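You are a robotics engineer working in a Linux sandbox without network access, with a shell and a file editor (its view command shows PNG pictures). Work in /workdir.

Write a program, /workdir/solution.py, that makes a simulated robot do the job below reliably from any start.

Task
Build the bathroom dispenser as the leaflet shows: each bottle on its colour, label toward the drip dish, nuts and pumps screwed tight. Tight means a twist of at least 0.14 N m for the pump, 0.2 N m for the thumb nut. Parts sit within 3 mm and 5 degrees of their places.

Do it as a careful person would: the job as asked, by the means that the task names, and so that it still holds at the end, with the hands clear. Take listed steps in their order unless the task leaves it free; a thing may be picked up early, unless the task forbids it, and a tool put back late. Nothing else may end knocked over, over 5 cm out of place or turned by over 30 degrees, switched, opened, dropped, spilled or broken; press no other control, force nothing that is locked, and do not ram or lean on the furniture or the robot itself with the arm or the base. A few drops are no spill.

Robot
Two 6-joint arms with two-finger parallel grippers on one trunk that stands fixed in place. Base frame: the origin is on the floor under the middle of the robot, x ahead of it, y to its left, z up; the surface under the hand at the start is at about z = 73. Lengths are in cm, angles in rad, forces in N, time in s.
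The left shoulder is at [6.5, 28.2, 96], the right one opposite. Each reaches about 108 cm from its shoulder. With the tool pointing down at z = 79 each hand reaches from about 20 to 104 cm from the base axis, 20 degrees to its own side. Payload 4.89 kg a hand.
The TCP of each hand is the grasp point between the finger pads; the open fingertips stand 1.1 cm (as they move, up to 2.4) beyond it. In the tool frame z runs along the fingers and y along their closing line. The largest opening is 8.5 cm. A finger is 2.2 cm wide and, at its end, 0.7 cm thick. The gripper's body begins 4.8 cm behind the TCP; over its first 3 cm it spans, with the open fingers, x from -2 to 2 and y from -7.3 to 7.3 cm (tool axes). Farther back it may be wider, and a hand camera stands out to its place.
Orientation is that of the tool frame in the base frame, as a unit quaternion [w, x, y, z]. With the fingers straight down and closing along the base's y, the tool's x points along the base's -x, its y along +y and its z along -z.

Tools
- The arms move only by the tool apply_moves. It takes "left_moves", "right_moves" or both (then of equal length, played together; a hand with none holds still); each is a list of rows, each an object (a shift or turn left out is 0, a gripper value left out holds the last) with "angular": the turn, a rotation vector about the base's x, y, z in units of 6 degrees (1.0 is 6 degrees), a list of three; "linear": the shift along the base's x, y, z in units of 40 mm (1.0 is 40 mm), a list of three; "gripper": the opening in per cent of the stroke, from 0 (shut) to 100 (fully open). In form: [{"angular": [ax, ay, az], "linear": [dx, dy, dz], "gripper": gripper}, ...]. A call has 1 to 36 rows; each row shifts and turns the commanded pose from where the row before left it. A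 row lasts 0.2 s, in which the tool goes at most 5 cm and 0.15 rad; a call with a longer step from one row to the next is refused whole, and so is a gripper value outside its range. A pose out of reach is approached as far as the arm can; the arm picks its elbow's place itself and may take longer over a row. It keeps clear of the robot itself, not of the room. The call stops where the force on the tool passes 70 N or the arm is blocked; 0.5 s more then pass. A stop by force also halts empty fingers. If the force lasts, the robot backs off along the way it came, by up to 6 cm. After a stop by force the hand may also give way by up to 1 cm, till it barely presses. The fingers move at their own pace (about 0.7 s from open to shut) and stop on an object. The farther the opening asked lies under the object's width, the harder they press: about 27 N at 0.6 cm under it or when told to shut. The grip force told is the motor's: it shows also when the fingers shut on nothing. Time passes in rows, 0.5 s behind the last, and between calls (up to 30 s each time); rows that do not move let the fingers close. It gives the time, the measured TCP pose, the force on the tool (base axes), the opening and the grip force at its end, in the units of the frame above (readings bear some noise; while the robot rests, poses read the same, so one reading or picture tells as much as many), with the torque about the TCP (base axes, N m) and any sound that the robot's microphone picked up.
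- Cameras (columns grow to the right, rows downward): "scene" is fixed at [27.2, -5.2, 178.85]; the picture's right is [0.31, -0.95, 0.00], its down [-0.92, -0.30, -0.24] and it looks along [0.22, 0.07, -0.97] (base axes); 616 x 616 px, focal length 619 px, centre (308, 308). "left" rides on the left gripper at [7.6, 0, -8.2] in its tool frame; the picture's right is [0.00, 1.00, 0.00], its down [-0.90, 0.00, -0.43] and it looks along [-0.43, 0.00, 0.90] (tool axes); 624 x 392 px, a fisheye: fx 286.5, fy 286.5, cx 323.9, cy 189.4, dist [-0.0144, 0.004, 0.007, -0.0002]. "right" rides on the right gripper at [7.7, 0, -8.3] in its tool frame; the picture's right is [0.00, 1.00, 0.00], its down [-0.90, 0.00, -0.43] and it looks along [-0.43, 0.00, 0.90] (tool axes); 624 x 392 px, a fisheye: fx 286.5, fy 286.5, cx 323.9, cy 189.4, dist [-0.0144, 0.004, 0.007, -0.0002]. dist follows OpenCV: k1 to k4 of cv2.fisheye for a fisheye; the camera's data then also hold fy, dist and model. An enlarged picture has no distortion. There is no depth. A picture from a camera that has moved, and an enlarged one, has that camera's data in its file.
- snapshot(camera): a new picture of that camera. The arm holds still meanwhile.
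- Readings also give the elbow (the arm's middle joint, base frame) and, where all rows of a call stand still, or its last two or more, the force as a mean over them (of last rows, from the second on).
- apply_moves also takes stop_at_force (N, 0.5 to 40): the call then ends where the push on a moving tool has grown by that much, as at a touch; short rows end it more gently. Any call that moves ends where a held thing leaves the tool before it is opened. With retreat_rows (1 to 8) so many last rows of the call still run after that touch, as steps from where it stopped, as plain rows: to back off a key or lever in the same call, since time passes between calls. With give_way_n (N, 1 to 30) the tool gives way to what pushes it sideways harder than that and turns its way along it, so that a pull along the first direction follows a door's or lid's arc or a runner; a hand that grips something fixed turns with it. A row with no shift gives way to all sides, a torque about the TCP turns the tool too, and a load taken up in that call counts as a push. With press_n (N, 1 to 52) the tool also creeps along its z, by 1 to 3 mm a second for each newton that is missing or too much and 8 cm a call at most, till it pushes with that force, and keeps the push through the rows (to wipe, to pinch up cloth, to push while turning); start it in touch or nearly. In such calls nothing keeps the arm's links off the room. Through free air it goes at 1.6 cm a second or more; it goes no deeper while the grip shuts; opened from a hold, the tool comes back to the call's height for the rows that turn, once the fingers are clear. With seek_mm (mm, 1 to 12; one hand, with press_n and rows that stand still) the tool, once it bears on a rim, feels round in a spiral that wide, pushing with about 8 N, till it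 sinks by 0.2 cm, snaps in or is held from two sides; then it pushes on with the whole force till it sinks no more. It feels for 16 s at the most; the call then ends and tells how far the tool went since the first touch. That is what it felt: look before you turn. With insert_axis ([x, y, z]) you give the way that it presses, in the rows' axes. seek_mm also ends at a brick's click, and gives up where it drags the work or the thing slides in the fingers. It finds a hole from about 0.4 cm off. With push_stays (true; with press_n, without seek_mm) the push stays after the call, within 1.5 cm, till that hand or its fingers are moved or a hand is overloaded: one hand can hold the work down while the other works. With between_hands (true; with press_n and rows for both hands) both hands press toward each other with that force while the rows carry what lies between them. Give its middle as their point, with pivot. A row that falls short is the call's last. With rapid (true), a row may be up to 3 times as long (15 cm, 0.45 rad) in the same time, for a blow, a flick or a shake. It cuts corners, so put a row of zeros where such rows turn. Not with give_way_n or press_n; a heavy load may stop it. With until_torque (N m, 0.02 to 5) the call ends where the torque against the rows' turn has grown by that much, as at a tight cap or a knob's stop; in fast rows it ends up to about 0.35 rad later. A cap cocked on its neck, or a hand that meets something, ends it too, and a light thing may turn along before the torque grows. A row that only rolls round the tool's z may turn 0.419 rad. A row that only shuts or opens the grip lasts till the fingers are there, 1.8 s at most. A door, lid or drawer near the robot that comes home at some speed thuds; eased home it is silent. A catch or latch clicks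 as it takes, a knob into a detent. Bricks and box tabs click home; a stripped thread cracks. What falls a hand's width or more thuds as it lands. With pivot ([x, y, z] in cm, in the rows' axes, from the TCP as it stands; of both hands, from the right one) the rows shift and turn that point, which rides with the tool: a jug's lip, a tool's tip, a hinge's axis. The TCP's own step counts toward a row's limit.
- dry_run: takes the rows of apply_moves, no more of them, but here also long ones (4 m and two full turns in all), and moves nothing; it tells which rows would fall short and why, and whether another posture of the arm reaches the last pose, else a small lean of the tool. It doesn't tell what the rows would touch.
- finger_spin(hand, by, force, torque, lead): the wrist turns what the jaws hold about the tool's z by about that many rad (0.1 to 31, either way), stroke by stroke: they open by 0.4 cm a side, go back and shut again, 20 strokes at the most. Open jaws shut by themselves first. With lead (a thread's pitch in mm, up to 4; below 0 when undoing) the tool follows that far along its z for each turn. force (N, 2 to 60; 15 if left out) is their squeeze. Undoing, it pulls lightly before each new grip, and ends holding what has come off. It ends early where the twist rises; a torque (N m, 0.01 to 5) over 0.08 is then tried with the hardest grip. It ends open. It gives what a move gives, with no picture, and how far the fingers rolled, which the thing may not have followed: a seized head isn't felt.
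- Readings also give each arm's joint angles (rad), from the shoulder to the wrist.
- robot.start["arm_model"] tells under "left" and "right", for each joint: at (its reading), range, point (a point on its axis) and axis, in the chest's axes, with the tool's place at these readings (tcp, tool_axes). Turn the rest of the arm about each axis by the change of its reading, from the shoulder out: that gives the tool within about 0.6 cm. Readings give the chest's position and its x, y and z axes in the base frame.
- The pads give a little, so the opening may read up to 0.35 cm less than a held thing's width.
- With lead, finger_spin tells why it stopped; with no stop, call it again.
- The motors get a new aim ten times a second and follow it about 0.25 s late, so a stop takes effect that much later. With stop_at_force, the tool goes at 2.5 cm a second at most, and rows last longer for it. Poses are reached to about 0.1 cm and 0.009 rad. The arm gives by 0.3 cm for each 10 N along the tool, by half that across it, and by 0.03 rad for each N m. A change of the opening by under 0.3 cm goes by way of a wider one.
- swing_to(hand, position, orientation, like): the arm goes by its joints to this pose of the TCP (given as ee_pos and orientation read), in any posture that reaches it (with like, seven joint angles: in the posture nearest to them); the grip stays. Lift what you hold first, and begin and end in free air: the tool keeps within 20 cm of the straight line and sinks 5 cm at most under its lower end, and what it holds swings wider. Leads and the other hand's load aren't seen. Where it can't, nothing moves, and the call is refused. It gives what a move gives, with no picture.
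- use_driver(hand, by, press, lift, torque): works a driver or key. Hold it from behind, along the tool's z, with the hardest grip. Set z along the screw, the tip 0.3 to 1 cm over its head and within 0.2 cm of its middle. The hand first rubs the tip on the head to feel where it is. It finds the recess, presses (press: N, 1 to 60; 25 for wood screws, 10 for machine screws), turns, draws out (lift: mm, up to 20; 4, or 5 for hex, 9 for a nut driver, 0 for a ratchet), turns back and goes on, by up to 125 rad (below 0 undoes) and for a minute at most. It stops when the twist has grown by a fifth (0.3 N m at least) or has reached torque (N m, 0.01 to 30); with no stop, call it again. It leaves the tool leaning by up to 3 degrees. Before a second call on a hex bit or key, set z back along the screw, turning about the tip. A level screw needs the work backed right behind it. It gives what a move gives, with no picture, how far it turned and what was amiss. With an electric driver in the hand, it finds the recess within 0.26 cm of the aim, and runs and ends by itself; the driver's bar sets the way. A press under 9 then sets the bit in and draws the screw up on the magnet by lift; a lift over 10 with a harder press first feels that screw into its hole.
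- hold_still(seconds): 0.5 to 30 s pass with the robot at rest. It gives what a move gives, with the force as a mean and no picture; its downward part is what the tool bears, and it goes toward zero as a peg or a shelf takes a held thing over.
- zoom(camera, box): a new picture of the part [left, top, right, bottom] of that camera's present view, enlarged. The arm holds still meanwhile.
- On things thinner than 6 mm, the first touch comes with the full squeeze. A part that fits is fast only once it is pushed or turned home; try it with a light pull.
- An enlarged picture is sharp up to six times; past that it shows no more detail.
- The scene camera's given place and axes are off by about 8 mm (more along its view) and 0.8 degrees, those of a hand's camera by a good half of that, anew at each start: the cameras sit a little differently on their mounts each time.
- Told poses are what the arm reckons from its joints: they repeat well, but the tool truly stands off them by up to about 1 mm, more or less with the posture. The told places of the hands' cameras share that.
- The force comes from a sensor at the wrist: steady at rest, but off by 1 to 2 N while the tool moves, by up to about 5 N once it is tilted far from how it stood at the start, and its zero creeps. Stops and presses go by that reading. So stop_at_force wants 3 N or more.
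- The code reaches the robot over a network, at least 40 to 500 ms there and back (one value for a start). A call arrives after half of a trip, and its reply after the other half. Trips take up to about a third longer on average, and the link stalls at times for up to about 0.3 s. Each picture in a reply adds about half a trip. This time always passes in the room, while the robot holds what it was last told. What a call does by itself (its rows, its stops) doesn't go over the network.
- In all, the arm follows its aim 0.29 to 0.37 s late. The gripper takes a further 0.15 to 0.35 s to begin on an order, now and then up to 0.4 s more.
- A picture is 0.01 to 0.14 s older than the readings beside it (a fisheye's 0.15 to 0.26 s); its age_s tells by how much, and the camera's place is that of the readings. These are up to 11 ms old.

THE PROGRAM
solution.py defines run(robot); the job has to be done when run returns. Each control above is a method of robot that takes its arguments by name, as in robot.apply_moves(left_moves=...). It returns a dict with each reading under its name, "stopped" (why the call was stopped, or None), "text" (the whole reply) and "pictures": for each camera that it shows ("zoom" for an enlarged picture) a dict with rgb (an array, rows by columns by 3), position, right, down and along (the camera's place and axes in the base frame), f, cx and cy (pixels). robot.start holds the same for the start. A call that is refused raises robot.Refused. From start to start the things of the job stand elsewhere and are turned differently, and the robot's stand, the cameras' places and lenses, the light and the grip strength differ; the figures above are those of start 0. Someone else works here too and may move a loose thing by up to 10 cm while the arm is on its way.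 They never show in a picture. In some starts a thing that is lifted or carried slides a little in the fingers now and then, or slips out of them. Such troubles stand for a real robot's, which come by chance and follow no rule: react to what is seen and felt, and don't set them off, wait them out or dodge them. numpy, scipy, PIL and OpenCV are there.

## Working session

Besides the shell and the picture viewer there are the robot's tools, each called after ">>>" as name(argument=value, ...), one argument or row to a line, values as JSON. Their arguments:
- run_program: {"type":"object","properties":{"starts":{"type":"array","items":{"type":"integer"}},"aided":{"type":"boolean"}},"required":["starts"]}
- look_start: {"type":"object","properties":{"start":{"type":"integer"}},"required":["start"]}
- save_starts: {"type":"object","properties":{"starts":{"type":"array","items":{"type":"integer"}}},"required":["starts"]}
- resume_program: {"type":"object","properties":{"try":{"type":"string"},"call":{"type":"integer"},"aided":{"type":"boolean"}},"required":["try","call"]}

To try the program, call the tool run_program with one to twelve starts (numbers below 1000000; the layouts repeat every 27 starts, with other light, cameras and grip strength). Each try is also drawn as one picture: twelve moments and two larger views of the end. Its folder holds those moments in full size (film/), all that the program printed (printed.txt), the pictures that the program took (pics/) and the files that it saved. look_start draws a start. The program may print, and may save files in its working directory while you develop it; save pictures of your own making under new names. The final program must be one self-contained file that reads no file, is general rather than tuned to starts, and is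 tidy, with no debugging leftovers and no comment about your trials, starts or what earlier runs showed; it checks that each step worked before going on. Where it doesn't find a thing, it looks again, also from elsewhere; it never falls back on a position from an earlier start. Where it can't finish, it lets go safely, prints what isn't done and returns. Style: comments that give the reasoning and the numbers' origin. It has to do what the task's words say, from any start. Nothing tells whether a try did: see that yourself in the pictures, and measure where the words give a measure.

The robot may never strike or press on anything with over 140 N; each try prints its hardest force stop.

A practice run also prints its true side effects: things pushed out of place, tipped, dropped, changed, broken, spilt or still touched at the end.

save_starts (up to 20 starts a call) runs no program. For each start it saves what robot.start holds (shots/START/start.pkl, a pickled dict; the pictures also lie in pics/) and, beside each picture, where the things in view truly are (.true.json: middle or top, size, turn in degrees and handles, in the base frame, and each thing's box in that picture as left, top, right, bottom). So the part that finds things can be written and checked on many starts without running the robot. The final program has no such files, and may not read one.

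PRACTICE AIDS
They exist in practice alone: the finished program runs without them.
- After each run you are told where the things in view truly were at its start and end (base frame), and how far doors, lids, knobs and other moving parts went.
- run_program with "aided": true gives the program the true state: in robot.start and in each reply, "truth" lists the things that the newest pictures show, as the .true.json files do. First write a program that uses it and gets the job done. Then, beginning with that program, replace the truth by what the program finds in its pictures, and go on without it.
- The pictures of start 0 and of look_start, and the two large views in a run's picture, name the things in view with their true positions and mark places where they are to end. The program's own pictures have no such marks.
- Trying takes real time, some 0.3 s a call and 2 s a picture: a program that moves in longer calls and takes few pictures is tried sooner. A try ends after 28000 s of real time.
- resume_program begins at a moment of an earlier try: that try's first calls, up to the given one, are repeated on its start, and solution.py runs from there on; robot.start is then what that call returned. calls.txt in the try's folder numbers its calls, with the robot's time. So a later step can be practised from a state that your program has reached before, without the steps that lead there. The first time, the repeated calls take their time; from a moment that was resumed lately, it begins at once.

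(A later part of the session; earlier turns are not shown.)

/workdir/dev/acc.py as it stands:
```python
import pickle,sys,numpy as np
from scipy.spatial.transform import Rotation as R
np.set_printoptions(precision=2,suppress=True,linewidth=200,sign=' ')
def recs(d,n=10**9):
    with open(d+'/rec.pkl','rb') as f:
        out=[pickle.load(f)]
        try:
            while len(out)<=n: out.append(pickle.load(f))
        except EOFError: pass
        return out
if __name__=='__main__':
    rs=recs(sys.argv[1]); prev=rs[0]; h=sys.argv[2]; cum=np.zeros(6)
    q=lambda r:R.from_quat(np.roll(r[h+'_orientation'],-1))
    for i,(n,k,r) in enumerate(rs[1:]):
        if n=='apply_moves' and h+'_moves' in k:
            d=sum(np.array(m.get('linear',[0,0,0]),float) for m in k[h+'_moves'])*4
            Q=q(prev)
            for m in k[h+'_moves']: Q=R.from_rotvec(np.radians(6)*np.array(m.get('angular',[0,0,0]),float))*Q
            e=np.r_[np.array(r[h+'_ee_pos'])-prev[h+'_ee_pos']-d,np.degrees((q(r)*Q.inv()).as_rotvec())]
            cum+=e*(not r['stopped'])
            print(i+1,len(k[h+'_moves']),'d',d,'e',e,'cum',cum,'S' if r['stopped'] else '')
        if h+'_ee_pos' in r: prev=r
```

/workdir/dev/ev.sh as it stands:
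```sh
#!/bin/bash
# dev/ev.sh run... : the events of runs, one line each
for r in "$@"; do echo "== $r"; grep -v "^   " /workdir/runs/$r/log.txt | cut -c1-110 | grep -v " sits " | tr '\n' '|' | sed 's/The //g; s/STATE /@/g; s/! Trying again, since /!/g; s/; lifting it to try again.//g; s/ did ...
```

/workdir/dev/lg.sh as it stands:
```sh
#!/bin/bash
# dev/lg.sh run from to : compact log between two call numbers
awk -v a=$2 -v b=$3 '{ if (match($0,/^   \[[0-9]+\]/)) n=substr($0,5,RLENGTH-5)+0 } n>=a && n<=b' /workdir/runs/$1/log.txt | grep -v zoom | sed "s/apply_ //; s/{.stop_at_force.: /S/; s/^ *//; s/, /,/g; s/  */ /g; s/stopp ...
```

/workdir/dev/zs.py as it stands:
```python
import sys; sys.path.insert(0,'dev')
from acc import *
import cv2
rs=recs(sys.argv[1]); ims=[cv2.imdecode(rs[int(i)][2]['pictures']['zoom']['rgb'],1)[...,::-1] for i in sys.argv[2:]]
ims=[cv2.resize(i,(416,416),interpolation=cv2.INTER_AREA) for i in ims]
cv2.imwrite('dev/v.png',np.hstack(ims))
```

>>> run_program(
  starts=[8,15,20,3,6,10,14,24,26,7],
  aided=true,
)

```text
start 8: the program ran to its end; ended at 1402 s after 493 calls; force stops 0; side effects: none; picture: runs/028_start8/film.png
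truly, at the start (base frame, cm): shampoo bottle middle [83.6, 25.2, 79.4], turned -19.0 degrees; conditioner bottle middle [69.0, 38.6, 79.4], turned 71.0 degrees; shower gel bottle middle [62.0, 30.1, 79.4], turned -19.0 degrees; teak sleeve middle [75.0, -9.5, 79.0], turned 90.0 degrees; teak sleeve middle [82.0, -9.5, 79.0], turned 90.0 degrees; drip dish middle [90.9, 43.4, 73.9], turned -138.0 degrees; lock bar middle [57.0, 11.0, 74.6], turned -90.0 degrees; thumb nut middle [96.9, -15.1, 74.0], turned 53.0 degrees; thumb nut middle [90.6, -17.3, 74.0], turned 87.0 degrees; pump middle [78.1, -23.9, 74.4], turned -88.0 degrees; pump middle [84.5, 5.0, 75.1], turned 74.0 degrees; pump middle [68.6, -16.0, 80.2], turned 156.0 degrees; block battery middle [73.5, -36.5, 73.9], turned -90.0 degrees; fuse middle [82.5, -36.5, 74.1], turned -90.0 degrees; teak surround middle [78.5, -48.8, 74.3], turned 0.0 degrees; dispenser base middle [71.0, 11.0, 80.2], turned -90.0 degrees
truly, at the end (base frame, cm): shampoo bottle middle [73.5, 17.0, 81.4], turned -92.0 degrees; conditioner bottle middle [73.5, 11.0, 81.4], turned -92.0 degrees; shower gel bottle middle [73.5, 5.0, 81.4], turned -92.0 degrees; teak sleeve middle [73.6, 22.6, 80.2], turned 60.0 degrees; teak sleeve middle [73.5, -0.5, 80.2], turned 118.0 degrees; drip dish middle [67.4, 11.0, 75.9], turned 90.0 degrees; lock bar middle [73.6, 11.0, 85.9], turned -90.0 degrees; thumb nut middle [73.5, -0.6, 87.3], turned 37.0 degrees; thumb nut middle [73.6, 22.6, 87.3], turned 54.0 degrees; pump middle [72.7, 5.0, 84.2], turned -88.0 degrees; pump middle [72.7, 11.0, 84.2], turned -86.0 degrees; pump middle [72.7, 17.0, 84.2], turned -88.0 degrees; flask handle middle [68.5, 58.8, 78.8], turned -90.0 degrees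; steel lid middle [58.0, 59.5, 75.3], turned -90.0 degrees; block battery middle [73.5, -36.5, 73.9], turned -90.0 degrees; fuse middle [82.5, -36.5, 74.1], turned -90.0 degrees
real 2476 cpu 180 mem 555 The dispenser is built.

start 15: the program ran to its end; ended at 1390 s after 462 calls; force stops 0; side effects: none; picture: runs/028_start15/film.png
truly, at the start (base frame, cm): shampoo bottle middle [71.7, 16.5, 79.4], turned -27.0 degrees; conditioner bottle middle [52.4, 36.7, 79.4], turned 142.0 degrees; shower gel bottle middle [63.6, 35.5, 79.4], turned 173.0 degrees; teak sleeve middle [60.0, -4.5, 79.0], turned 90.0 degrees; teak sleeve middle [67.0, -4.5, 79.0], turned 90.0 degrees; drip dish middle [72.5, 54.5, 73.9], turned -121.0 degrees; lock bar middle [42.0, 16.0, 74.6], turned -90.0 degrees; thumb nut middle [48.3, -7.3, 74.0], turned -158.0 degrees; thumb nut middle [71.7, -11.1, 74.0], turned -112.0 degrees; pump middle [44.8, -16.0, 80.3], turned -166.0 degrees; pump middle [68.4, -20.1, 74.6], turned -37.0 degrees; pump middle [67.2, 4.3, 74.6], turned 105.0 degrees; dispenser base middle [56.0, 16.0, 80.2], turned -90.0 degrees; fuse middle [67.5, -31.5, 74.1], turned -90.0 degrees; block battery middle [58.5, -31.5, 73.9], turned -90.0 degrees; leaflet middle [89.6, 8.8, 86.3], turned -96.0 degrees
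truly, at the end (base frame, cm): shampoo bottle middle [58.6, 22.0, 81.4], turned -92.0 degrees; conditioner bottle middle [58.5, 16.0, 81.4], turned -92.0 degrees; shower gel bottle middle [58.5, 10.0, 81.4], turned -92.0 degrees; teak sleeve middle [58.5, 4.4, 80.2], turned 106.0 degrees; teak sleeve middle [58.6, 27.6, 80.2], turned 75.0 degrees; drip dish middle [52.4, 16.0, 75.9], turned 90.0 degrees; lock bar middle [58.5, 16.0, 85.9], turned -90.0 degrees; thumb nut middle [58.5, 4.4, 87.3], turned -72.0 degrees; thumb nut middle [58.6, 27.6, 87.3], turned -68.0 degrees; pump middle [59.3, 22.5, 84.2], turned 127.0 degrees; pump middle [57.7, 9.9, 84.2], turned -88.0 degrees; pump middle [57.7, 15.9, 84.2], turned -83.0 degrees; flask handle middle [53.5, 63.8, 78.8], turned -90.0 degrees; steel lid middle [43.0, 64.5, 75.3], turned -90.0 degrees; block battery middle [58.5, -31.5, 73.9], turned -90.0 degrees; fuse middle [67.5, -31.5, 74.1], turned -90.0 degrees
real 2342 cpu 112 mem 560 The dispenser is built.

start 20: the program ran to its end; ended at 1324 s after 462 calls; force stops 0; side effects: none; picture: runs/028_start20/film.png
truly, at the start (base frame, cm): shampoo bottle middle [71.2, 30.5, 79.4], turned -95.0 degrees; conditioner bottle middle [83.9, 21.4, 79.4], turned -21.0 degrees; shower gel bottle middle [56.6, 29.1, 79.4], turned 6.0 degrees; teak sleeve middle [75.0, -9.5, 79.0], turned 90.0 degrees; teak sleeve middle [82.0, -9.5, 79.0], turned 90.0 degrees; drip dish middle [81.1, 49.5, 73.9], turned -109.0 degrees; lock bar middle [57.0, 11.0, 74.6], turned -90.0 degrees; thumb nut middle [81.9, 0.6, 74.0], turned -71.0 degrees; thumb nut middle [93.8, -7.2, 74.0], turned -156.0 degrees; pump middle [59.8, -18.0, 80.2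], turned 2.0 degrees; pump middle [54.6, -9.9, 75.1], turned 7.0 degrees; pump middle [79.6, -26.2, 75.1], turned 161.0 degrees; dispenser base middle [71.0, 11.0, 80.2], turned -90.0 degrees; block battery middle [73.5, -36.5, 73.9], turned -90.0 degrees; flask handle middle [68.5, 58.8, 78.8], turned -90.0 degrees; steel lid middle [58.0, 59.5, 75.3], turned -90.0 degrees
truly, at the end (base frame, cm): shampoo bottle middle [73.5, 17.0, 81.4], turned -91.0 degrees; conditioner bottle middle [73.5, 11.0, 81.4], turned -91.0 degrees; shower gel bottle middle [73.5, 5.0, 81.4], turned -92.0 degrees; teak sleeve middle [73.6, 22.6, 80.2], turned 77.0 degrees; teak sleeve middle [73.5, -0.5, 80.2], turned 121.0 degrees; drip dish middle [67.5, 11.1, 75.9], turned 90.0 degrees; lock bar middle [73.5, 11.1, 85.9], turned -90.0 degrees; thumb nut middle [73.6, 22.6, 87.3], turned 88.0 degrees; thumb nut middle [73.5, -0.6, 87.3], turned -172.0 degrees; pump middle [72.7, 16.9, 84.2], turned -85.0 degrees; pump middle [72.7, 10.9, 84.2], turned -84.0 degrees; pump middle [72.7, 4.9, 84.2], turned -84.0 degrees; flask handle middle [68.5, 58.8, 78.8], turned -90.0 degrees; steel lid middle [58.0, 59.5, 75.3], turned -90.0 degrees; block battery middle [73.5, -36.5, 73.9], turned -90.0 degrees; fuse middle [82.5, -36.5, 74.1], turned -90.0 degrees
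real 2118 cpu 112 mem 558 The dispenser is built.

start 3: the program ran to its end; ended at 1327 s after 379 calls; force stops 0; side effects: none; picture: runs/028_start3/film.png
truly, at the start (base frame, cm): shampoo bottle middle [75.3, 19.6, 79.4], turned -142.0 degrees; conditioner bottle middle [52.2, 28.0, 79.4], turned 59.0 degrees; shower gel bottle middle [49.8, 42.3, 79.4], turned 7.0 degrees; teak sleeve middle [65.0, -14.5, 79.0], turned 90.0 degrees; teak sleeve middle [72.0, -14.5, 79.0], turned 90.0 degrees; drip dish middle [81.7, 33.1, 73.9], turned 123.0 degrees; lock bar middle [47.0, 6.0, 74.6], turned -90.0 degrees; thumb nut middle [82.5, -27.0, 74.0], turned -40.0 degrees; thumb nut middle [50.4, -15.9, 74.0], turned -93.0 degrees; pump middle [45.2, -21.0, 74.4], turned -28.0 degrees; pump middle [60.4, -15.5, 75.1], turned -57.0 degrees; pump middle [45.2, -15.6, 75.1], turned -160.0 degrees; block battery middle [63.5, -41.5, 73.9], turned -90.0 degrees; fuse middle [72.5, -41.5, 74.1], turned -90.0 degrees; dispenser base middle [61.0, 6.0, 80.2], turned -90.0 degrees; teak surround middle [68.5, -53.8, 74.3], turned 0.0 degrees
truly, at the end (base frame, cm): shampoo bottle middle [63.5, 12.0, 81.4], turned -90.0 degrees; conditioner bottle middle [63.6, 6.1, 81.4], turned -90.0 degrees; shower gel bottle middle [63.5, 0.1, 81.4], turned -90.0 degrees; teak sleeve middle [63.6, 17.7, 80.2], turned 119.0 degrees; teak sleeve middle [63.6, -5.6, 80.2], turned 120.0 degrees; drip dish middle [57.5, 6.0, 75.9], turned 90.0 degrees; lock bar middle [63.5, 6.0, 85.9], turned -90.0 degrees; thumb nut middle [63.6, 17.6, 87.3], turned -116.0 degrees; thumb nut middle [63.6, -5.6, 87.3], turned 95.0 degrees; pump middle [45.0, -20.9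, 74.3], turned -27.0 degrees; pump middle [60.4, -15.5, 75.1], turned -57.0 degrees; pump middle [64.4, 11.8, 84.7], turned 74.0 degrees; flask handle middle [58.5, 53.8, 78.8], turned -90.0 degrees; steel lid middle [48.0, 54.5, 75.3], turned -90.0 degrees; block battery middle [63.5, -41.5, 73.9], turned -90.0 degrees; fuse middle [72.5, -41.5, 74.1], turned -90.0 degrees
real 2044 cpu 142 mem 560 Not done, since the fingers do not get round the pump: the pumps.

start 6: the program ran to its end; ended at 1559 s after 590 calls; force stops 0; side effects: none; picture: runs/028_start6/film.png
truly, at the start (base frame, cm): shampoo bottle middle [70.9, 30.3, 79.4], turned -172.0 degrees; conditioner bottle middle [74.4, 20.7, 79.4], turned -72.0 degrees; shower gel bottle middle [56.7, 14.7, 79.4], turned 23.0 degrees; teak sleeve middle [70.0, -29.5, 79.0], turned 90.0 degrees; teak sleeve middle [77.0, -29.5, 79.0], turned 90.0 degrees; drip dish middle [71.6, 11.7, 73.9], turned -161.0 degrees; lock bar middle [52.0, -9.0, 74.6], turned -90.0 degrees; thumb nut middle [47.3, -31.1, 74.0], turned 5.0 degrees; thumb nut middle [64.9, -32.1, 74.0], turned 33.0 degrees; pump middle [53.8, -27.9, 75.1], turned 44.0 degrees; pump middle [80.5, -14.1, 75.1], turned -106.0 degrees; pump middle [83.2, -40.0, 75.1], turned 151.0 degrees; flask handle middle [63.5, 38.8, 78.8], turned -90.0 degrees; steel lid middle [53.0, 39.5, 75.3], turned -90.0 degrees; dispenser base middle [66.0, -9.0, 80.2], turned -90.0 degrees; pour button middle [52.5, 49.0, 74.1], turned -90.0 degrees
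truly, at the end (base frame, cm): shampoo bottle middle [68.6, -3.1, 81.4], turned -92.0 degrees; conditioner bottle middle [68.6, -9.1, 81.4], turned -92.0 degrees; shower gel bottle middle [68.6, -15.1, 81.4], turned -92.0 degrees; teak sleeve middle [68.5, -20.6, 80.2], turned 137.0 degrees; teak sleeve middle [68.6, 2.6, 80.2], turned 137.0 degrees; drip dish middle [62.5, -9.1, 75.9], turned 90.0 degrees; lock bar middle [68.5, -9.0, 85.9], turned -90.0 degrees; thumb nut middle [68.6, 2.5, 87.3], turned 15.0 degrees; thumb nut middle [68.6, -20.7, 87.3], turned -75.0 degrees; pump middle [67.7, -15.1, 84.2], turned -89.0 degrees; pump middle [67.7, -3.0, 84.2], turned -91.0 degrees; pump middle [67.7, -9.2, 84.2], turned -81.0 degrees; flask handle middle [63.5, 38.8, 78.8], turned -90.0 degrees; steel lid middle [53.0, 39.5, 75.3], turned -90.0 degrees; block battery middle [68.5, -56.5, 73.9], turned -90.0 degrees; fuse middle [77.5, -56.5, 74.1], turned -90.0 degrees
real 2750 cpu 150 mem 554 The dispenser is built.

start 10: the program ran to its end; ended at 1417 s after 502 calls; force stops 0; side effects: none; picture: runs/028_start10/film.png
truly, at the start (base frame, cm): shampoo bottle middle [72.8, 7.8, 79.4], turned 132.0 degrees; conditioner bottle middle [49.8, 15.3, 79.4], turned -87.0 degrees; shower gel bottle middle [57.2, 19.2, 79.4], turned 22.0 degrees; teak sleeve middle [65.0, -24.5, 79.0], turned 90.0 degrees; teak sleeve middle [72.0, -24.5, 79.0], turned 90.0 degrees; drip dish middle [78.6, 30.1, 73.9], turned -175.0 degrees; lock bar middle [47.0, -4.0, 74.6], turned -90.0 degrees; thumb nut middle [48.4, -25.9, 74.0], turned 179.0 degrees; thumb nut middle [72.7, -29.4, 74.0], turned 145.0 degrees; pump middle [71.9, -14.9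, 73.8], turned -27.0 degrees; pump middle [72.7, -6.1, 75.1], turned 32.0 degrees; pump middle [73.0, -35.2, 74.6], turned 18.0 degrees; dispenser base middle [61.0, -4.0, 80.2], turned -90.0 degrees; block battery middle [63.5, -51.5, 73.9], turned -90.0 degrees; fuse middle [72.5, -51.5, 74.1], turned -90.0 degrees; flask handle middle [58.5, 43.8, 78.8], turned -90.0 degrees
truly, at the end (base frame, cm): shampoo bottle middle [63.6, 2.0, 81.4], turned -92.0 degrees; conditioner bottle middle [63.6, -4.0, 81.4], turned -92.0 degrees; shower gel bottle middle [63.5, -10.0, 81.4], turned -91.0 degrees; teak sleeve middle [63.6, -15.6, 80.2], turned 149.0 degrees; teak sleeve middle [63.6, 7.6, 80.2], turned 136.0 degrees; drip dish middle [57.5, -3.9, 75.9], turned 90.0 degrees; lock bar middle [63.6, -3.9, 85.9], turned -90.0 degrees; thumb nut middle [63.6, 7.6, 87.3], turned -133.0 degrees; thumb nut middle [63.5, -15.6, 87.3], turned -138.0 degrees; pump middle [62.7, -4.1, 84.2], turned -83.0 degrees; pump middle [62.7, 2.1, 84.2], turned -95.0 degrees; pump middle [62.7, -10.1, 84.2], turned -85.0 degrees; flask handle middle [58.5, 43.8, 78.8], turned -90.0 degrees; steel lid middle [48.0, 44.5, 75.3], turned -90.0 degrees; block battery middle [63.5, -51.5, 73.9], turned -90.0 degrees; fuse middle [72.5, -51.5, 74.1], turned -90.0 degrees
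real 2298 cpu 81 mem 560 The dispenser is built.

start 14: the program ran to its end; ended at 1255 s after 478 calls; force stops 0; side effects: none; picture: runs/028_start14/film.png
truly, at the start (base frame, cm): shampoo bottle middle [52.1, 22.9, 79.4], turned -88.0 degrees; conditioner bottle middle [55.6, 15.5, 79.4], turned -24.0 degrees; shower gel bottle middle [55.2, 29.8, 79.4], turned -77.0 degrees; teak sleeve middle [65.0, -24.5, 79.0], turned 90.0 degrees; teak sleeve middle [72.0, -24.5, 79.0], turned 90.0 degrees; drip dish middle [86.4, 26.0, 73.9], turned 115.0 degrees; lock bar middle [47.0, -4.0, 74.6], turned -90.0 degrees; thumb nut middle [43.2, 15.3, 74.0], turned 88.0 degrees; thumb nut middle [74.9, -16.7, 74.0], turned 83.0 degrees; pump middle [44.8, -37.6, 75.4], turned 87.0 degrees; pump middle [50.1, -22.3, 75.1], turned -43.0 degrees; pump middle [72.7, -6.0, 74.6], turned 134.0 degrees; dispenser base middle [61.0, -4.0, 80.2], turned -90.0 degrees; block battery middle [63.5, -51.5, 73.9], turned -90.0 degrees; fuse middle [72.5, -51.5, 74.1], turned -90.0 degrees; flask handle middle [58.5, 43.8, 78.8], turned -90.0 degrees
truly, at the end (base frame, cm): shampoo bottle middle [63.5, 2.0, 81.4], turned -91.0 degrees; conditioner bottle middle [63.5, -4.0, 81.4], turned -91.0 degrees; shower gel bottle middle [63.6, -10.0, 81.4], turned -91.0 degrees; teak sleeve middle [63.5, -15.6, 80.2], turned 134.0 degrees; teak sleeve middle [63.5, 7.6, 80.2], turned 117.0 degrees; drip dish middle [57.5, -4.0, 75.9], turned 90.0 degrees; lock bar middle [63.5, -4.1, 85.9], turned -90.0 degrees; thumb nut middle [63.5, 7.6, 87.3], turned 70.0 degrees; thumb nut middle [63.6, -15.6, 87.3], turned 42.0 degrees; pump middle [62.7, -10.0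, 84.2], turned -90.0 degrees; pump middle [62.7, -3.7, 84.2], turned -109.0 degrees; pump middle [62.7, 1.8, 84.2], turned -75.0 degrees; flask handle middle [58.5, 43.8, 78.8], turned -90.0 degrees; steel lid middle [48.0, 44.5, 75.3], turned -90.0 degrees; block battery middle [63.5, -51.5, 73.9], turned -90.0 degrees; fuse middle [72.5, -51.5, 74.1], turned -90.0 degrees
real 2187 cpu 65 mem 553 The dispenser is built.

start 24: the program ran to its end; ended at 430 s after 180 calls; force stops 0; side effects: none; picture: runs/028_start24/film.png
truly, at the start (base frame, cm): shampoo bottle middle [48.9, 28.2, 79.4], turned 117.0 degrees; conditioner bottle middle [79.9, 18.2, 79.4], turned 10.0 degrees; shower gel bottle middle [58.9, 26.9, 79.4], turned -102.0 degrees; teak sleeve middle [70.0, -19.5, 79.0], turned 90.0 degrees; teak sleeve middle [77.0, -19.5, 79.0], turned 90.0 degrees; drip dish middle [70.5, 27.3, 73.9], turned -107.0 degrees; lock bar middle [52.0, 1.0, 74.6], turned -90.0 degrees; thumb nut middle [61.8, -17.2, 74.0], turned 1.0 degrees; thumb nut middle [80.7, -1.7, 74.0], turned 99.0 degrees; pump middle [65.2, -33.1, 80.1], turned 29.0 degrees; pump middle [46.6, -32.4, 74.9], turned 23.0 degrees; pump middle [50.6, -23.4, 75.1], turned -62.0 degrees; flask handle middle [63.5, 48.8, 78.8], turned -90.0 degrees; block battery middle [68.5, -46.5, 73.9], turned -90.0 degrees; steel lid middle [53.0, 49.5, 75.3], turned -90.0 degrees; fuse middle [77.5, -46.5, 74.1], turned -90.0 degrees
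truly, at the end (base frame, cm): shampoo bottle middle [68.6, 7.1, 81.4], turned -90.0 degrees; conditioner bottle middle [68.6, 1.1, 81.4], turned -90.0 degrees; shower gel bottle middle [68.6, -5.0, 81.4], turned -90.0 degrees; teak sleeve middle [68.6, 12.7, 80.2], turned 118.0 degrees; teak sleeve middle [68.6, -10.5, 80.2], turned 134.0 degrees; drip dish middle [62.5, 1.1, 75.9], turned 90.0 degrees; lock bar middle [56.2, 1.0, 74.1], turned -90.0 degrees; thumb nut middle [61.8, -17.2, 74.0], turned 1.0 degrees; thumb nut middle [80.7, -1.7, 74.0], turned 99.0 degrees; pump middle [65.2, -33.1, 80.1], turned 29.0 degrees; pump middle [46.6, -32.4, 74.9], turned 23.0 degrees; pump middle [50.6, -23.4, 75.1], turned -62.0 degrees; flask handle middle [63.5, 48.8, 78.8], turned -90.0 degrees; steel lid middle [53.0, 49.5, 75.3], turned -90.0 degrees; block battery middle [68.5, -46.5, 73.9], turned -90.0 degrees; fuse middle [77.5, -46.5, 74.1], turned -90.0 degrees
real 801 cpu 111 mem 553 Not done, since there is no way to take hold of the bar: the lock bar, the thumb nuts, the

start 26: the program ran to its end; ended at 1407 s after 423 calls; force stops 0; side effects: none; picture: runs/028_start26/film.png
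truly, at the start (base frame, cm): shampoo bottle middle [53.3, 14.5, 79.4], turned 92.0 degrees; conditioner bottle middle [62.6, 32.6, 79.4], turned -86.0 degrees; shower gel bottle middle [71.2, 34.2, 79.4], turned 50.0 degrees; teak sleeve middle [70.0, -24.5, 79.0], turned 90.0 degrees; teak sleeve middle [77.0, -24.5, 79.0], turned 90.0 degrees; drip dish middle [67.6, 20.8, 73.9], turned -25.0 degrees; lock bar middle [52.0, -4.0, 74.6], turned -90.0 degrees; thumb nut middle [47.6, -33.2, 74.0], turned -168.0 degrees; thumb nut middle [95.3, -20.3, 74.0], turned 2.0 degrees; pump middle [64.7, -26.4, 74.6], turned 145.0 degrees; pump middle [64.1, -37.2, 80.1], turned -111.0 degrees; pump middle [58.0, -26.0, 75.1], turned -14.0 degrees; flask handle middle [63.5, 43.8, 78.8], turned -90.0 degrees; steel lid middle [53.0, 44.5, 75.3], turned -90.0 degrees; dispenser base middle [66.0, -4.0, 80.2], turned -90.0 degrees; block battery middle [68.5, -51.5, 73.9], turned -90.0 degrees
truly, at the end (base frame, cm): shampoo bottle middle [68.5, 2.0, 81.4], turned -92.0 degrees; conditioner bottle middle [68.5, -4.0, 81.4], turned -92.0 degrees; shower gel bottle middle [68.6, -10.0, 81.4], turned -90.0 degrees; teak sleeve middle [68.6, -15.6, 80.2], turned 137.0 degrees; teak sleeve middle [68.5, 7.6, 80.2], turned 145.0 degrees; drip dish middle [62.5, -3.9, 75.9], turned -90.0 degrees; lock bar middle [68.6, -4.0, 85.9], turned -90.0 degrees; thumb nut middle [68.6, 7.6, 87.3], turned -156.0 degrees; thumb nut middle [68.5, -15.6, 87.3], turned -92.0 degrees; pump middle [67.7, -4.1, 84.2], turned -84.0 degrees; pump middle [64.1, -37.2, 80.1], turned -111.0 degrees; pump middle [67.7, 1.9, 84.2], turned -86.0 degrees; flask handle middle [63.5, 43.8, 78.8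], turned -90.0 degrees; steel lid middle [53.0, 44.5, 75.3], turned -90.0 degrees; block battery middle [68.5, -51.5, 73.9], turned -90.0 degrees; fuse middle [77.5, -51.5, 74.1], turned -90.0 degrees
real 2684 cpu 492 mem 557 Not done, since there is no way to take hold of the pump: the pumps.

start 7: the program ran to its end; ended at 1394 s after 452 calls; force stops 0; side effects: none; picture: runs/028_start7/film.png
truly, at the start (base frame, cm): shampoo bottle middle [64.2, 35.0, 79.4], turned 5.0 degrees; conditioner bottle middle [64.9, 48.5, 79.4], turned -30.0 degrees; shower gel bottle middle [52.0, 31.6, 79.4], turned 141.0 degrees; teak sleeve middle [70.0, -9.5, 79.0], turned 90.0 degrees; teak sleeve middle [77.0, -9.5, 79.0], turned 90.0 degrees; drip dish middle [79.9, 29.5, 73.9], turned -108.0 degrees; lock bar middle [52.1, 11.3, 74.6], turned -91.0 degrees; thumb nut middle [46.3, 7.2, 74.0], turned 52.0 degrees; thumb nut middle [57.4, -11.9, 74.0], turned 130.0 degrees; pump middle [77.6, -3.8, 74.4], turned -76.0 degrees; pump middle [62.3, -8.9, 74.1], turned 43.0 degrees; pump middle [74.9, -22.5, 80.2], turned -36.0 degrees; flask handle middle [63.5, 58.8, 78.8], turned -90.0 degrees; block battery middle [68.5, -36.5, 73.9], turned -90.0 degrees; steel lid middle [53.0, 59.5, 75.3], turned -90.0 degrees; fuse middle [77.5, -36.5, 74.1], turned -90.0 degrees
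truly, at the end (base frame, cm): shampoo bottle middle [68.6, 17.0, 81.4], turned -92.0 degrees; conditioner bottle middle [68.6, 11.0, 81.4], turned -91.0 degrees; shower gel bottle middle [68.6, 5.0, 81.4], turned -92.0 degrees; teak sleeve middle [68.5, -0.6, 80.2], turned 119.0 degrees; teak sleeve middle [68.6, 22.6, 80.2], turned 72.0 degrees; drip dish middle [62.5, 11.0, 75.9], turned 90.0 degrees; lock bar middle [68.6, 11.0, 85.9], turned -90.0 degrees; thumb nut middle [68.6, 22.6, 87.3], turned 67.0 degrees; thumb nut middle [68.6, -0.6, 87.3], turned -144.0 degrees; pump middle [67.7, 4.9, 84.2], turned -82.0 degrees; pump middle [67.7, 10.9, 84.2], turned -85.0 degrees; pump middle [67.7, 17.0, 84.2], turned -88.0 degrees; flask handle middle [63.5, 58.8, 78.8], turned -90.0 degrees; steel lid middle [53.0, 59.5, 75.3], turned -90.0 degrees; block battery middle [68.5, -36.5, 73.9], turned -90.0 degrees; fuse middle [77.5, -36.5, 74.1], turned -90.0 degrees
real 2407 cpu 190 mem 551 The dispenser is built.
```

```bash
cd /workdir; dev/ev.sh $(ls runs | grep ^028)
```

```text
== 028_start10
@survey 47 {}|@dish 63|@bottle 81|@bottle 102|@bottle 124|@sleeve 140|@sleeve 155|bar (0.9 cm short)|bar (0.5 cm short)|bar (0.9 cm short)|bar (0.9 cm short)|bar (0.9 cm short)|bar (0.9 cm short)|@bar 213|nut 0.38.|@nut 246|nut 0.30.|@nut 309|!the left arm fell short.|pump 0.51 after 547.|@pump 381|pump 0.24 after 538.|@pump 442|!the left arm fell short.|!the left arm fell short.|pump 0.23 after 542.|@pump 501|dispenser is built.|
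== 028_start14
@survey 47 {}|@dish 63|@bottle 83|@bottle 102|!the bottle does not sit right.|@bottle 141|@sleeve 158|@sleeve 173|bar (0.8 cm short)|@bar 196|nut 0.29.|@nut 241|nut 0.33.|@nut 288|pump 0.23 after 536.|@pump 362|pump 0.23 after 541.|@pump 424|pump 0.24 after 538.|@pump 477|dispenser is built.|
== 028_start15
@survey 47 {}|@dish 64|@bottle 82|@bottle 101|@bottle 119|@sleeve 134|@sleeve 150|bar (0.5 cm short)|!the bar does not sit right.|@bar 195|nut 0.28.|@nut 233|nut 0.30.|@nut 265|pump 0.24 after 538.|@pump 336|pump 0.23 after 539.|@pump 390|!the left arm has no clear way.|!the left arm has no clear way.|!the left arm has no clear way.|pump 0.34 after 553.|@pump 461|dispenser is built.|
== 028_start20
@survey 47 {'pump': 1}|@dish 76|@bottle 94|@bottle 113|@bottle 131|@sleeve 147|@sleeve 163|bar (0.9 cm short)|@bar 185|nut 0.28.|@nut 231|nut 0.28.|@nut 264|pump 0.25 after 542.|@pump 341|pump 0.25 after 539.|@pump 396|pump 0.26 after 538.|@pump 461|dispenser is built.|
== 028_start24
@survey 47 {}|@dish 63|@bottle 80|bottle (0.3 cm short)|@bottle 104|@bottle 122|@sleeve 138|@sleeve 154|!the right arm was stopped in row 8 (right hand): the held thing left the tool.|Not done, since there is no way to take hold of the bar: the lock bar, the thumb nuts, the pumps.|
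== 028_start26
@survey 47 {'pump': 1}|@dish 91|@bottle 110|@bottle 130|@bottle 150|@sleeve 166|@sleeve 182|@bar 198|nut 0.35.|@nut 231|nut 0.30.|@nut 264|pump 0.23 after 542.|@pump 350|pump 0.24 after 539.|@pump 422|Not done, since there is no way to take hold of the pump: the pumps.|
== 028_start3
@survey 47 {}|@dish 63|!the left arm was stopped in row 13 (left hand): the held thing left the tool.|@bottle 112|@bottle 139|@bottle 157|@sleeve 174|@sleeve 190|@bar 205|nut 0.27.|@nut 247|!things have moved.|nut 0.33.|@nut 327|!the fingers do not get round the pump.|!the fingers do not get round the pump.|Not done, since the fingers do not get round the pump: the pumps.|
== 028_start6
@survey 47 {}|@dish 65|@bottle 83|!the left arm was stopped in row 15 (left hand): the held thing left the tool.|!the left arm was stopped in row 10 (left hand): the held thing left the tool.|@bottle 158|@bottle 182|@sleeve 199|@sleeve 214|bar (0.5 cm short)|@bar 238|nut 0.34.|@nut 272|nut 0.17.|!the nut is not tight.|nut 0.30.|@nut 337|pump (1.3 cm short)|pump (1.4 cm short)|pump (1.3 cm short)|pump (1.4 cm short)|pump (1.0 cm short)|pump 0.30 after 548.|@pump 448|pump 0.23 after 539.|@pump 521|pump 0.23 after 544.|@pump 589|dispenser is built.|
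== 028_start7
@survey 47 {}|@dish 63|@bottle 81|@bottle 100|@bottle 118|@sleeve 133|@sleeve 150|@bar 165|nut 0.27.|@nut 203|nut 0.28.|@nut 243|pump 0.24 after 545.|@pump 317|pump 0.24 after 542.|@pump 385|pump 0.23 after 538.|@pump 451|dispenser is built.|
== 028_start8
@survey 47 {'pump': 2}|dish (0.6 cm short)|@dish 87|@bottle 102|!the left arm was stopped in row 11 (left hand): the held thing left the tool.|@bottle 146|@bottle 163|@sleeve 178|@sleeve 195|@bar 210|nut 0.39.|@nut 262|nut 0.37.|@nut 295|pump 0.24 after 541.|@pump 369|pump 0.24 after 539.|@pump 424|pump 0.38 after 548.|@pump 492|dispenser is built.|
```

```bash
cd /workdir; dev/lg.sh 028_start3 327 380 170 | tail -62
```

```text
[327] 1220s l n7 p[63.8,-5.5,95.83] F[0.4,0.1,-0.8] Tz-0.03 op3.55/0.1 
The nut holds 0.33 N m.
STATE nut 327
[328] 1224s l n14 p[52.61,36.47,110.52] F[2.6,-1.1,-2.2] Tz-0.17 op8.51/0.0 
[329] 1227s r n7 p[46.5,-29.68,96.23] F[1.3,-0.8,1.2] Tz0.03 op8.48/0.2 
[331] 1230s r n10 p[50.56,-9.47,93.19] F[-0.6,-0.1,-1.2] Tz0.06 op8.48/0.1 
[333] 1234s r n10 p[36.53,-9.43,91.61] F[-0.1,0.0,-0.8] Tz0.07 op8.48/0.1 
fit PUMP_TOP v3 s0.79 [ 45.46 -13.33 74.9 ] yaw -28.2 tilt 99.8 d [-0.03 -0.03 0.14] 1.3
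fit PUMP v3 s0.77 [ 45.46 -13.32 74.9 ] yaw -28.5 tilt 99.9 d [ 0. 0. -0.] 1.3
[335] 1238s r n6 p[45.22,-12.55,98.96] F[-0.9,0.6,-1.2] Tz0.07 op8.48/0.0 
[337] 1241s r n9 p[62.06,-9.91,92.8] F[-1.0,0.1,-1.0] Tz0.11 op8.48/0.0 
[339] 1245s r n9 p[59.15,-22.51,92.85] F[0.3,-0.2,0.3] Tz-0.01 op8.48/0.0 
fit PUMP_TOP v3 s0.76 [ 58.17 -15.8 74.85] yaw 75.1 tilt 98.7 d [-0.02 -0.03 0.05] 1.5
fit PUMP v3 s0.75 [ 58.17 -15.81 74.9 ] yaw 74.8 tilt 99.7 d [0. 0. 0.] 0.5
[341] 1249s r n7 p[45.94,-30.75,92.68] F[0.8,-0.7,0.2] Tz-0.03 op8.48/0.1 
[343] 1253s r n10 p[36.49,-20.95,92.09] F[-0.1,-0.2,-0.6] Tz0.05 op8.48/0.1 
[345] 1256s r n9 p[48.86,-18.1,92.59] F[-0.8,0.4,-1.4] Tz0.13 op8.48/0.0 
fit PUMP_TOP v3 s0.75 [ 44.78 -23.15 74.62] yaw 152.7 tilt 89.5 d [0.03 0.13 0.07] 2.4
fit PUMP v3 s0.75 [ 44.77 -23.15 74.66] yaw 152.6 tilt 90.3 d [ 0. 0. -0.] 0.3
[347] 1264s r n8 p[48.78,-5.98,79.68] F[-1.2,0.5,-1.8] Tz0.21 op5.09/0.0 
fit PUMP v1 s0.78 [ 45.49 -13.37 74.87] yaw -28.1 tilt 98.7 d [ 0.03 -0.04 -0.02] 1.3
fit PUMP v1 s0.71 [ 58.17 -15.82 74.92] yaw 75.0 tilt 99.4 d [ 0. -0.01 0.02] 0.6
fit PUMP v1 s0.81 [ 44.79 -23.18 74.63] yaw 152.4 tilt 90.7 d [ 0.02 -0.03 -0.02] 0.8
[349] 1269s r n16 S7.0} p[46.38,-11.26,75.66] F[-0.4,0.8,-1.7] Tz0.15 op5.09/0.0 
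[350] 1271s r n1 p[46.38,-11.25,75.66] F[-0.7,0.7,-1.8] Tz0.17 op3.23/20.3 
[351] 1273s r n4 S25} p[46.38,-11.26,77.18] F[-0.5,0.6,-2.3] Tz0.14 op3.23/20.7 
[352] 1274s r n1 p[46.36,-11.27,77.73] F[-0.8,0.6,-2.6] Tz0.18 op3.23/21.1 
[353] 1280s r n22 p[63.06,11.09,100.94] F[1.2,-1.0,1.3] Tz0.14 op3.23/20.8 
fit None v1 s0.68 [ 0.06 0.11 -0.08] yaw -0.0 tilt 0.0 d [ 0.06 0.11 -0.08] 0.0
fit None v1 s0.75 [ 0.02 0.02 -0.02] yaw 0.0 tilt 0.0 d [ 0.02 0.02 -0.02] 0.0
fit None v2 s0.73 [ 63.15 11. 100.97] yaw -116.8 tilt 133.8 d [-0. -0.06 0.01] 1.3
[356] 1283s r n3 p[63.07,11.1,100.95] F[1.2,-1.0,0.8] Tz0.14 op3.23/20.5 
[357] 1291s r n36 S7.0} p[63.0,11.16,89.02] F[1.8,0.1,1.0] Tz0.13 op3.23/20.9 STOP36
[358] 1292s r n1 p[63.03,11.18,89.03] F[1.1,-0.2,1.4] Tz0.07 op4.19/0.1 
[359] 1295s r n7 p[60.86,6.82,94.05] F[1.4,-1.2,1.6] Tz0.12 op4.19/0.2 
fit None v1 s0.75 [-0.01 0.03 0.03] yaw -0.0 tilt 0.0 d [-0.01 0.03 0.03] 0.0
fit None v1 s0.73 [ 0.07 -0.13 -0.13] yaw 0.0 tilt 0.0 d [ 0.07 -0.13 -0.13] 0.0
fit PUMP v2 s0.75 [63.59 12.02 86.74] yaw -15.6 tilt 0.1 d [-0.04 -0.05 -0.09] 0.6
The pump sits 0.6 mm and 0.1 degrees off its place.
[362] 1299s r n10 p[63.57,12.04,96.44] F[0.0,-0.8,-0.5] Tz0.01 op4.67/0.0 
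[364] 1301s r n1 p[63.58,12.04,96.44] F[0.2,-0.5,0.0] Tz0.01 op4.67/0.1 
[365] 1304s r n16 S7.0} p[63.59,12.01,93.32] F[-0.2,-0.3,1.2] Tz0.0 op4.67/0.1 STOP10
[366] 1306s r n3 p[63.42,12.04,96.37] F[0.3,-0.5,-0.6] Tz-0.01 op4.67/0.0 
! Trying again,since the fingers do not get round the pump.
[367] 1307s r n3 p[63.52,12.07,96.36] F[0.1,-0.7,-0.1] Tz-0.01 op4.67/0.0 
[369] 1309s r n1 p[63.52,12.06,96.36] F[0.2,-0.3,-0.4] Tz0.0 op4.67/0.0 
[370] 1312s r n16 S7.0} p[63.56,12.05,93.36] F[-0.3,-0.2,1.3] Tz-0.01 op4.67/0.1 STOP10
[371] 1314s r n3 p[63.43,12.04,96.38] F[0.5,-0.2,-0.8] Tz0.01 op4.67/0.1 
! Trying again,since the fingers do not get round the pump.
[372] 1316s r n3 p[63.44,12.04,96.38] F[0.2,-0.3,-0.4] Tz0.01 op4.67/0.2 
[374] 1317s r n1 p[63.53,12.06,96.38] F[0.5,-0.4,-0.3] Tz0.0 op4.67/0.1 
[375] 1320s r n16 S7.0} p[63.61,12.07,93.33] F[0.0,-0.3,1.4] Tz-0.01 op4.67/0.4 STOP10
[376] 1322s r n3 p[63.43,11.99,96.38] F[0.1,-0.5,-0.3] Tz-0.01 op4.67/0.0 
fit None v1 s0.79 [-0.03 0.02 -0.02] yaw 0.0 tilt 0.0 d [-0.03 0.02 -0.02] 0.0
fit None v1 s0.74 [ 0.05 -0.07 -0.07] yaw 0.0 tilt 0.0 d [ 0.05 -0.07 -0.07] 0.0
fit PUMP v2 s0.71 [63.61 11.97 86.7 ] yaw -96.9 tilt 0.1 d [ 0.02 -0.04 -0.12] 1.3
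Not done,since the fingers do not get round the pump: the pumps.
[379] 1327s r n13 p[52.58,-24.16,110.43] F[1.2,-0.6,1.1] Tz0.08 op8.48/0.0 
```

```bash
cd /workdir; dev/lg.sh 028_start24 154 181 170 | grep -v "^fit.*s0\.[0-4]" | head -60
```

```text
fit None v1 s0.71 [-0.05 -0.16 -0.02] yaw 0.0 tilt 0.0 d [-0.05 -0.16 -0.02] 0.0
fit SLEEVE v2 s0.85 [ 68.57 -10.48 75.03] yaw 44.9 tilt 0.3 d [-0.05 0.02 0.03] 0.3
The sleeve sits 0.5 mm and 0.3 degrees off its place.
STATE sleeve 154
[155] 325s r n13 p[52.05,1.01,83.41] F[-0.3,1.1,-0.3] Tz0.01 op6.01/0.0 
fit BAR v1 s0.88 [51.99 1.07 74.11] yaw -0.1 tilt 0.0 d [-0.14 -0.01 -0.01] 0.2
[157] 329s r n16 S7.0} p[52.1,1.07,76.29] F[0.3,1.0,0.1] Tz0.01 op6.01/0.1 
[158] 331s r n1 p[52.1,1.09,76.31] F[-0.2,0.8,0.5] Tz0.01 op4.2/21.2 
[159] 333s r n4 S25} p[52.11,1.07,77.84] F[0.0,1.0,-3.1] Tz-0.02 op4.2/21.3 
[160] 334s r n1 p[52.08,1.09,78.33] F[-0.2,0.5,-2.3] Tz-0.02 op4.2/21.8 
[161] 336s r n16 p[63.0,1.06,94.94] F[1.1,0.1,0.6] Tz-0.01 op0.0/14.9 stopped in row 8 (right hand): the held thing left the tool; the commanded pose is now the measured 
! Trying again,since the right arm was stopped in row 8 (right hand): the held thing left the tool.
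[162] 339s r n12 p[57.51,-29.31,110.47] F[-1.1,-0.9,-2.4] Tz-0.04 op8.51/0.1 
[163] 342s l n10 p[65.96,8.77,101.29] F[0.0,0.2,-0.1] Tz0.0 op8.47/0.0 
[165] 345s l n11 p[52.45,12.48,103.1] F[-1.1,0.3,1.3] Tz0.02 op8.47/0.0 
[167] 348s l n11 p[66.8,1.12,104.43] F[-0.1,1.2,-1.4] Tz0.04 op8.47/0.1 
[169] 351s l n12 p[63.1,-3.59,101.81] F[-1.2,1.1,-1.3] Tz0.02 op8.47/0.1 
[171] 354s l n9 p[66.24,-0.69,106.43] F[-1.0,0.3,-1.0] Tz0.02 op8.47/0.0 
fit PUMP v3 s0.59 [ 48.36 -23.33 74.88] yaw 69.7 tilt 100.8 d [0.1 0.1 0.04] 1.3
fit PUMP v3 s0.59 [ 48.36 -23.32 74.88] yaw 69.6 tilt 100.8 d [0.1 0.1 0.04] 1.3
fit PUMP v1 s0.64 [ 47.45 -34.53 75.05] yaw 30.7 tilt 108.0 d [-0.03 -0.07 0.01] 0.9
fit PUMP v1 s0.64 [ 47.45 -34.55 75.04] yaw 30.6 tilt 108.1 d [-0.03 -0.09 -0.01] 0.9
fit NUT v4 s0.59 [80.64 -1.63 73.02] yaw -1.3 tilt 0.0 d [-0.03 0.01 -0.02] 0.1
fit NUT v4 s0.59 [80.64 -1.63 73.02] yaw -1.3 tilt 0.0 d [-0.03 0.01 -0.02] 0.1
fit NUT v5 s0.69 [ 61.8 -17.08 73.03] yaw -2.0 tilt 0.0 d [0.04 0.06 0.14] 0.0
fit NUT v5 s0.69 [ 61.81 -17.08 73.03] yaw -2.0 tilt 0.0 d [0.04 0.06 0.14] 0.0
fit BAR v5 s0.50 [56.45 1.05 73.95] yaw 0.0 tilt 0.0 d [ 0.07 0. -0.25] 0.8
fit BAR v5 s0.53 [56.23 1.1 73.1 ] yaw -0.0 tilt 0.0 d [-0.14 0.05 0.1 ] 0.9
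fit BAR v5 s0.62 [56.14 1.06 73.45] yaw -179.9 tilt 14.1 d [0.1 0.03 0.39] 2.3
fit BAR v5 s0.77 [56.12 1.06 73.64] yaw -179.9 tilt 20.7 d [0.08 0.03 0.58] 4.3
fit BAR v5 s0.50 [56.12 -4.94 73.6 ] yaw -179.9 tilt 20.2 d [0.08 0.03 0.56] 3.9
fit BAR v5 s0.52 [56.12 7.06 73.64] yaw -179.9 tilt 20.6 d [0.08 0.03 0.57] 4.2
fit BAR v5 s0.50 [56.4 -4.94 74.36] yaw -179.9 tilt 159.7 d [-0.08 -0.18 -0.13] 2.0
fit BAR v5 s0.50 [56.4 -4.94 74.36] yaw -179.9 tilt 159.7 d [-0.08 -0.18 -0.13] 2.0
fit BAR v5 s0.50 [56.4 -4.94 74.36] yaw -179.9 tilt 159.6 d [-0.08 -0.18 -0.13] 2.1
fit BAR v5 s0.77 [56.4 1.05 74.39] yaw -179.9 tilt 159.3 d [-0.01 -0.19 0.03] 2.3
[173] 388s l n29 p[57.54,31.55,110.51] F[-3.2,0.8,1.1] Tz0.23 op8.47/0.0 
[174] 391s r n8 p[57.14,-15.88,95.52] F[-1.3,0.8,-0.4] Tz-0.04 op8.51/0.0 
[176] 393s r n9 p[61.01,0.19,100.87] F[-0.7,1.5,0.7] Tz0.07 op8.51/0.1 
[178] 396s r n9 p[47.26,4.38,91.04] F[2.2,-0.7,-0.6] Tz-0.1 op8.51/0.0 
fit BAR v3 s0.78 [56.34 1.02 74.49] yaw 179.9 tilt 157.7 d [-0.06 -0.04 0.1 ] 1.7
fit BAR v3 s0.55 [56.35 7.01 74.49] yaw 179.9 tilt 157.7 d [-0.05 -0.05 0.09] 1.7
fit BAR v3 s0.52 [56.34 7.02 74.45] yaw 179.9 tilt 158.7 d [-0.05 -0.04 0.04] 0.7
fit BAR v3 s0.52 [56.34 7.02 74.45] yaw 179.9 tilt 158.6 d [-0.05 -0.04 0.04] 0.7
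fit BAR v3 s0.63 [56.33 -4.99 74.5 ] yaw 179.9 tilt 157.7 d [-0.07 -0.05 0.13] 1.7
fit BAR v3 s0.63 [56.33 -4.99 74.5 ] yaw 179.8 tilt 157.7 d [-0.07 -0.05 0.13] 1.7
fit BAR v3 s0.61 [56.33 -4.99 74.47] yaw 179.9 tilt 158.2 d [-0.07 -0.04 0.1 ] 1.2
Not done,since there is no way to take hold of the bar: the lock bar,the thumb nuts,the pumps.
[180] 430s r n13 p[57.69,-29.28,110.5] F[-1.1,0.0,-1.4] Tz-0.06 op8.51/0.1 
```

```bash
cd /workdir; python3 dev/zs.py runs/028_start3 363 368 377; cp dev/v.png dev/v1.png; python3 dev/zs.py runs/028_start24 175 177 179; cp dev/v.png dev/v2.png
```

```text
(no output)
```

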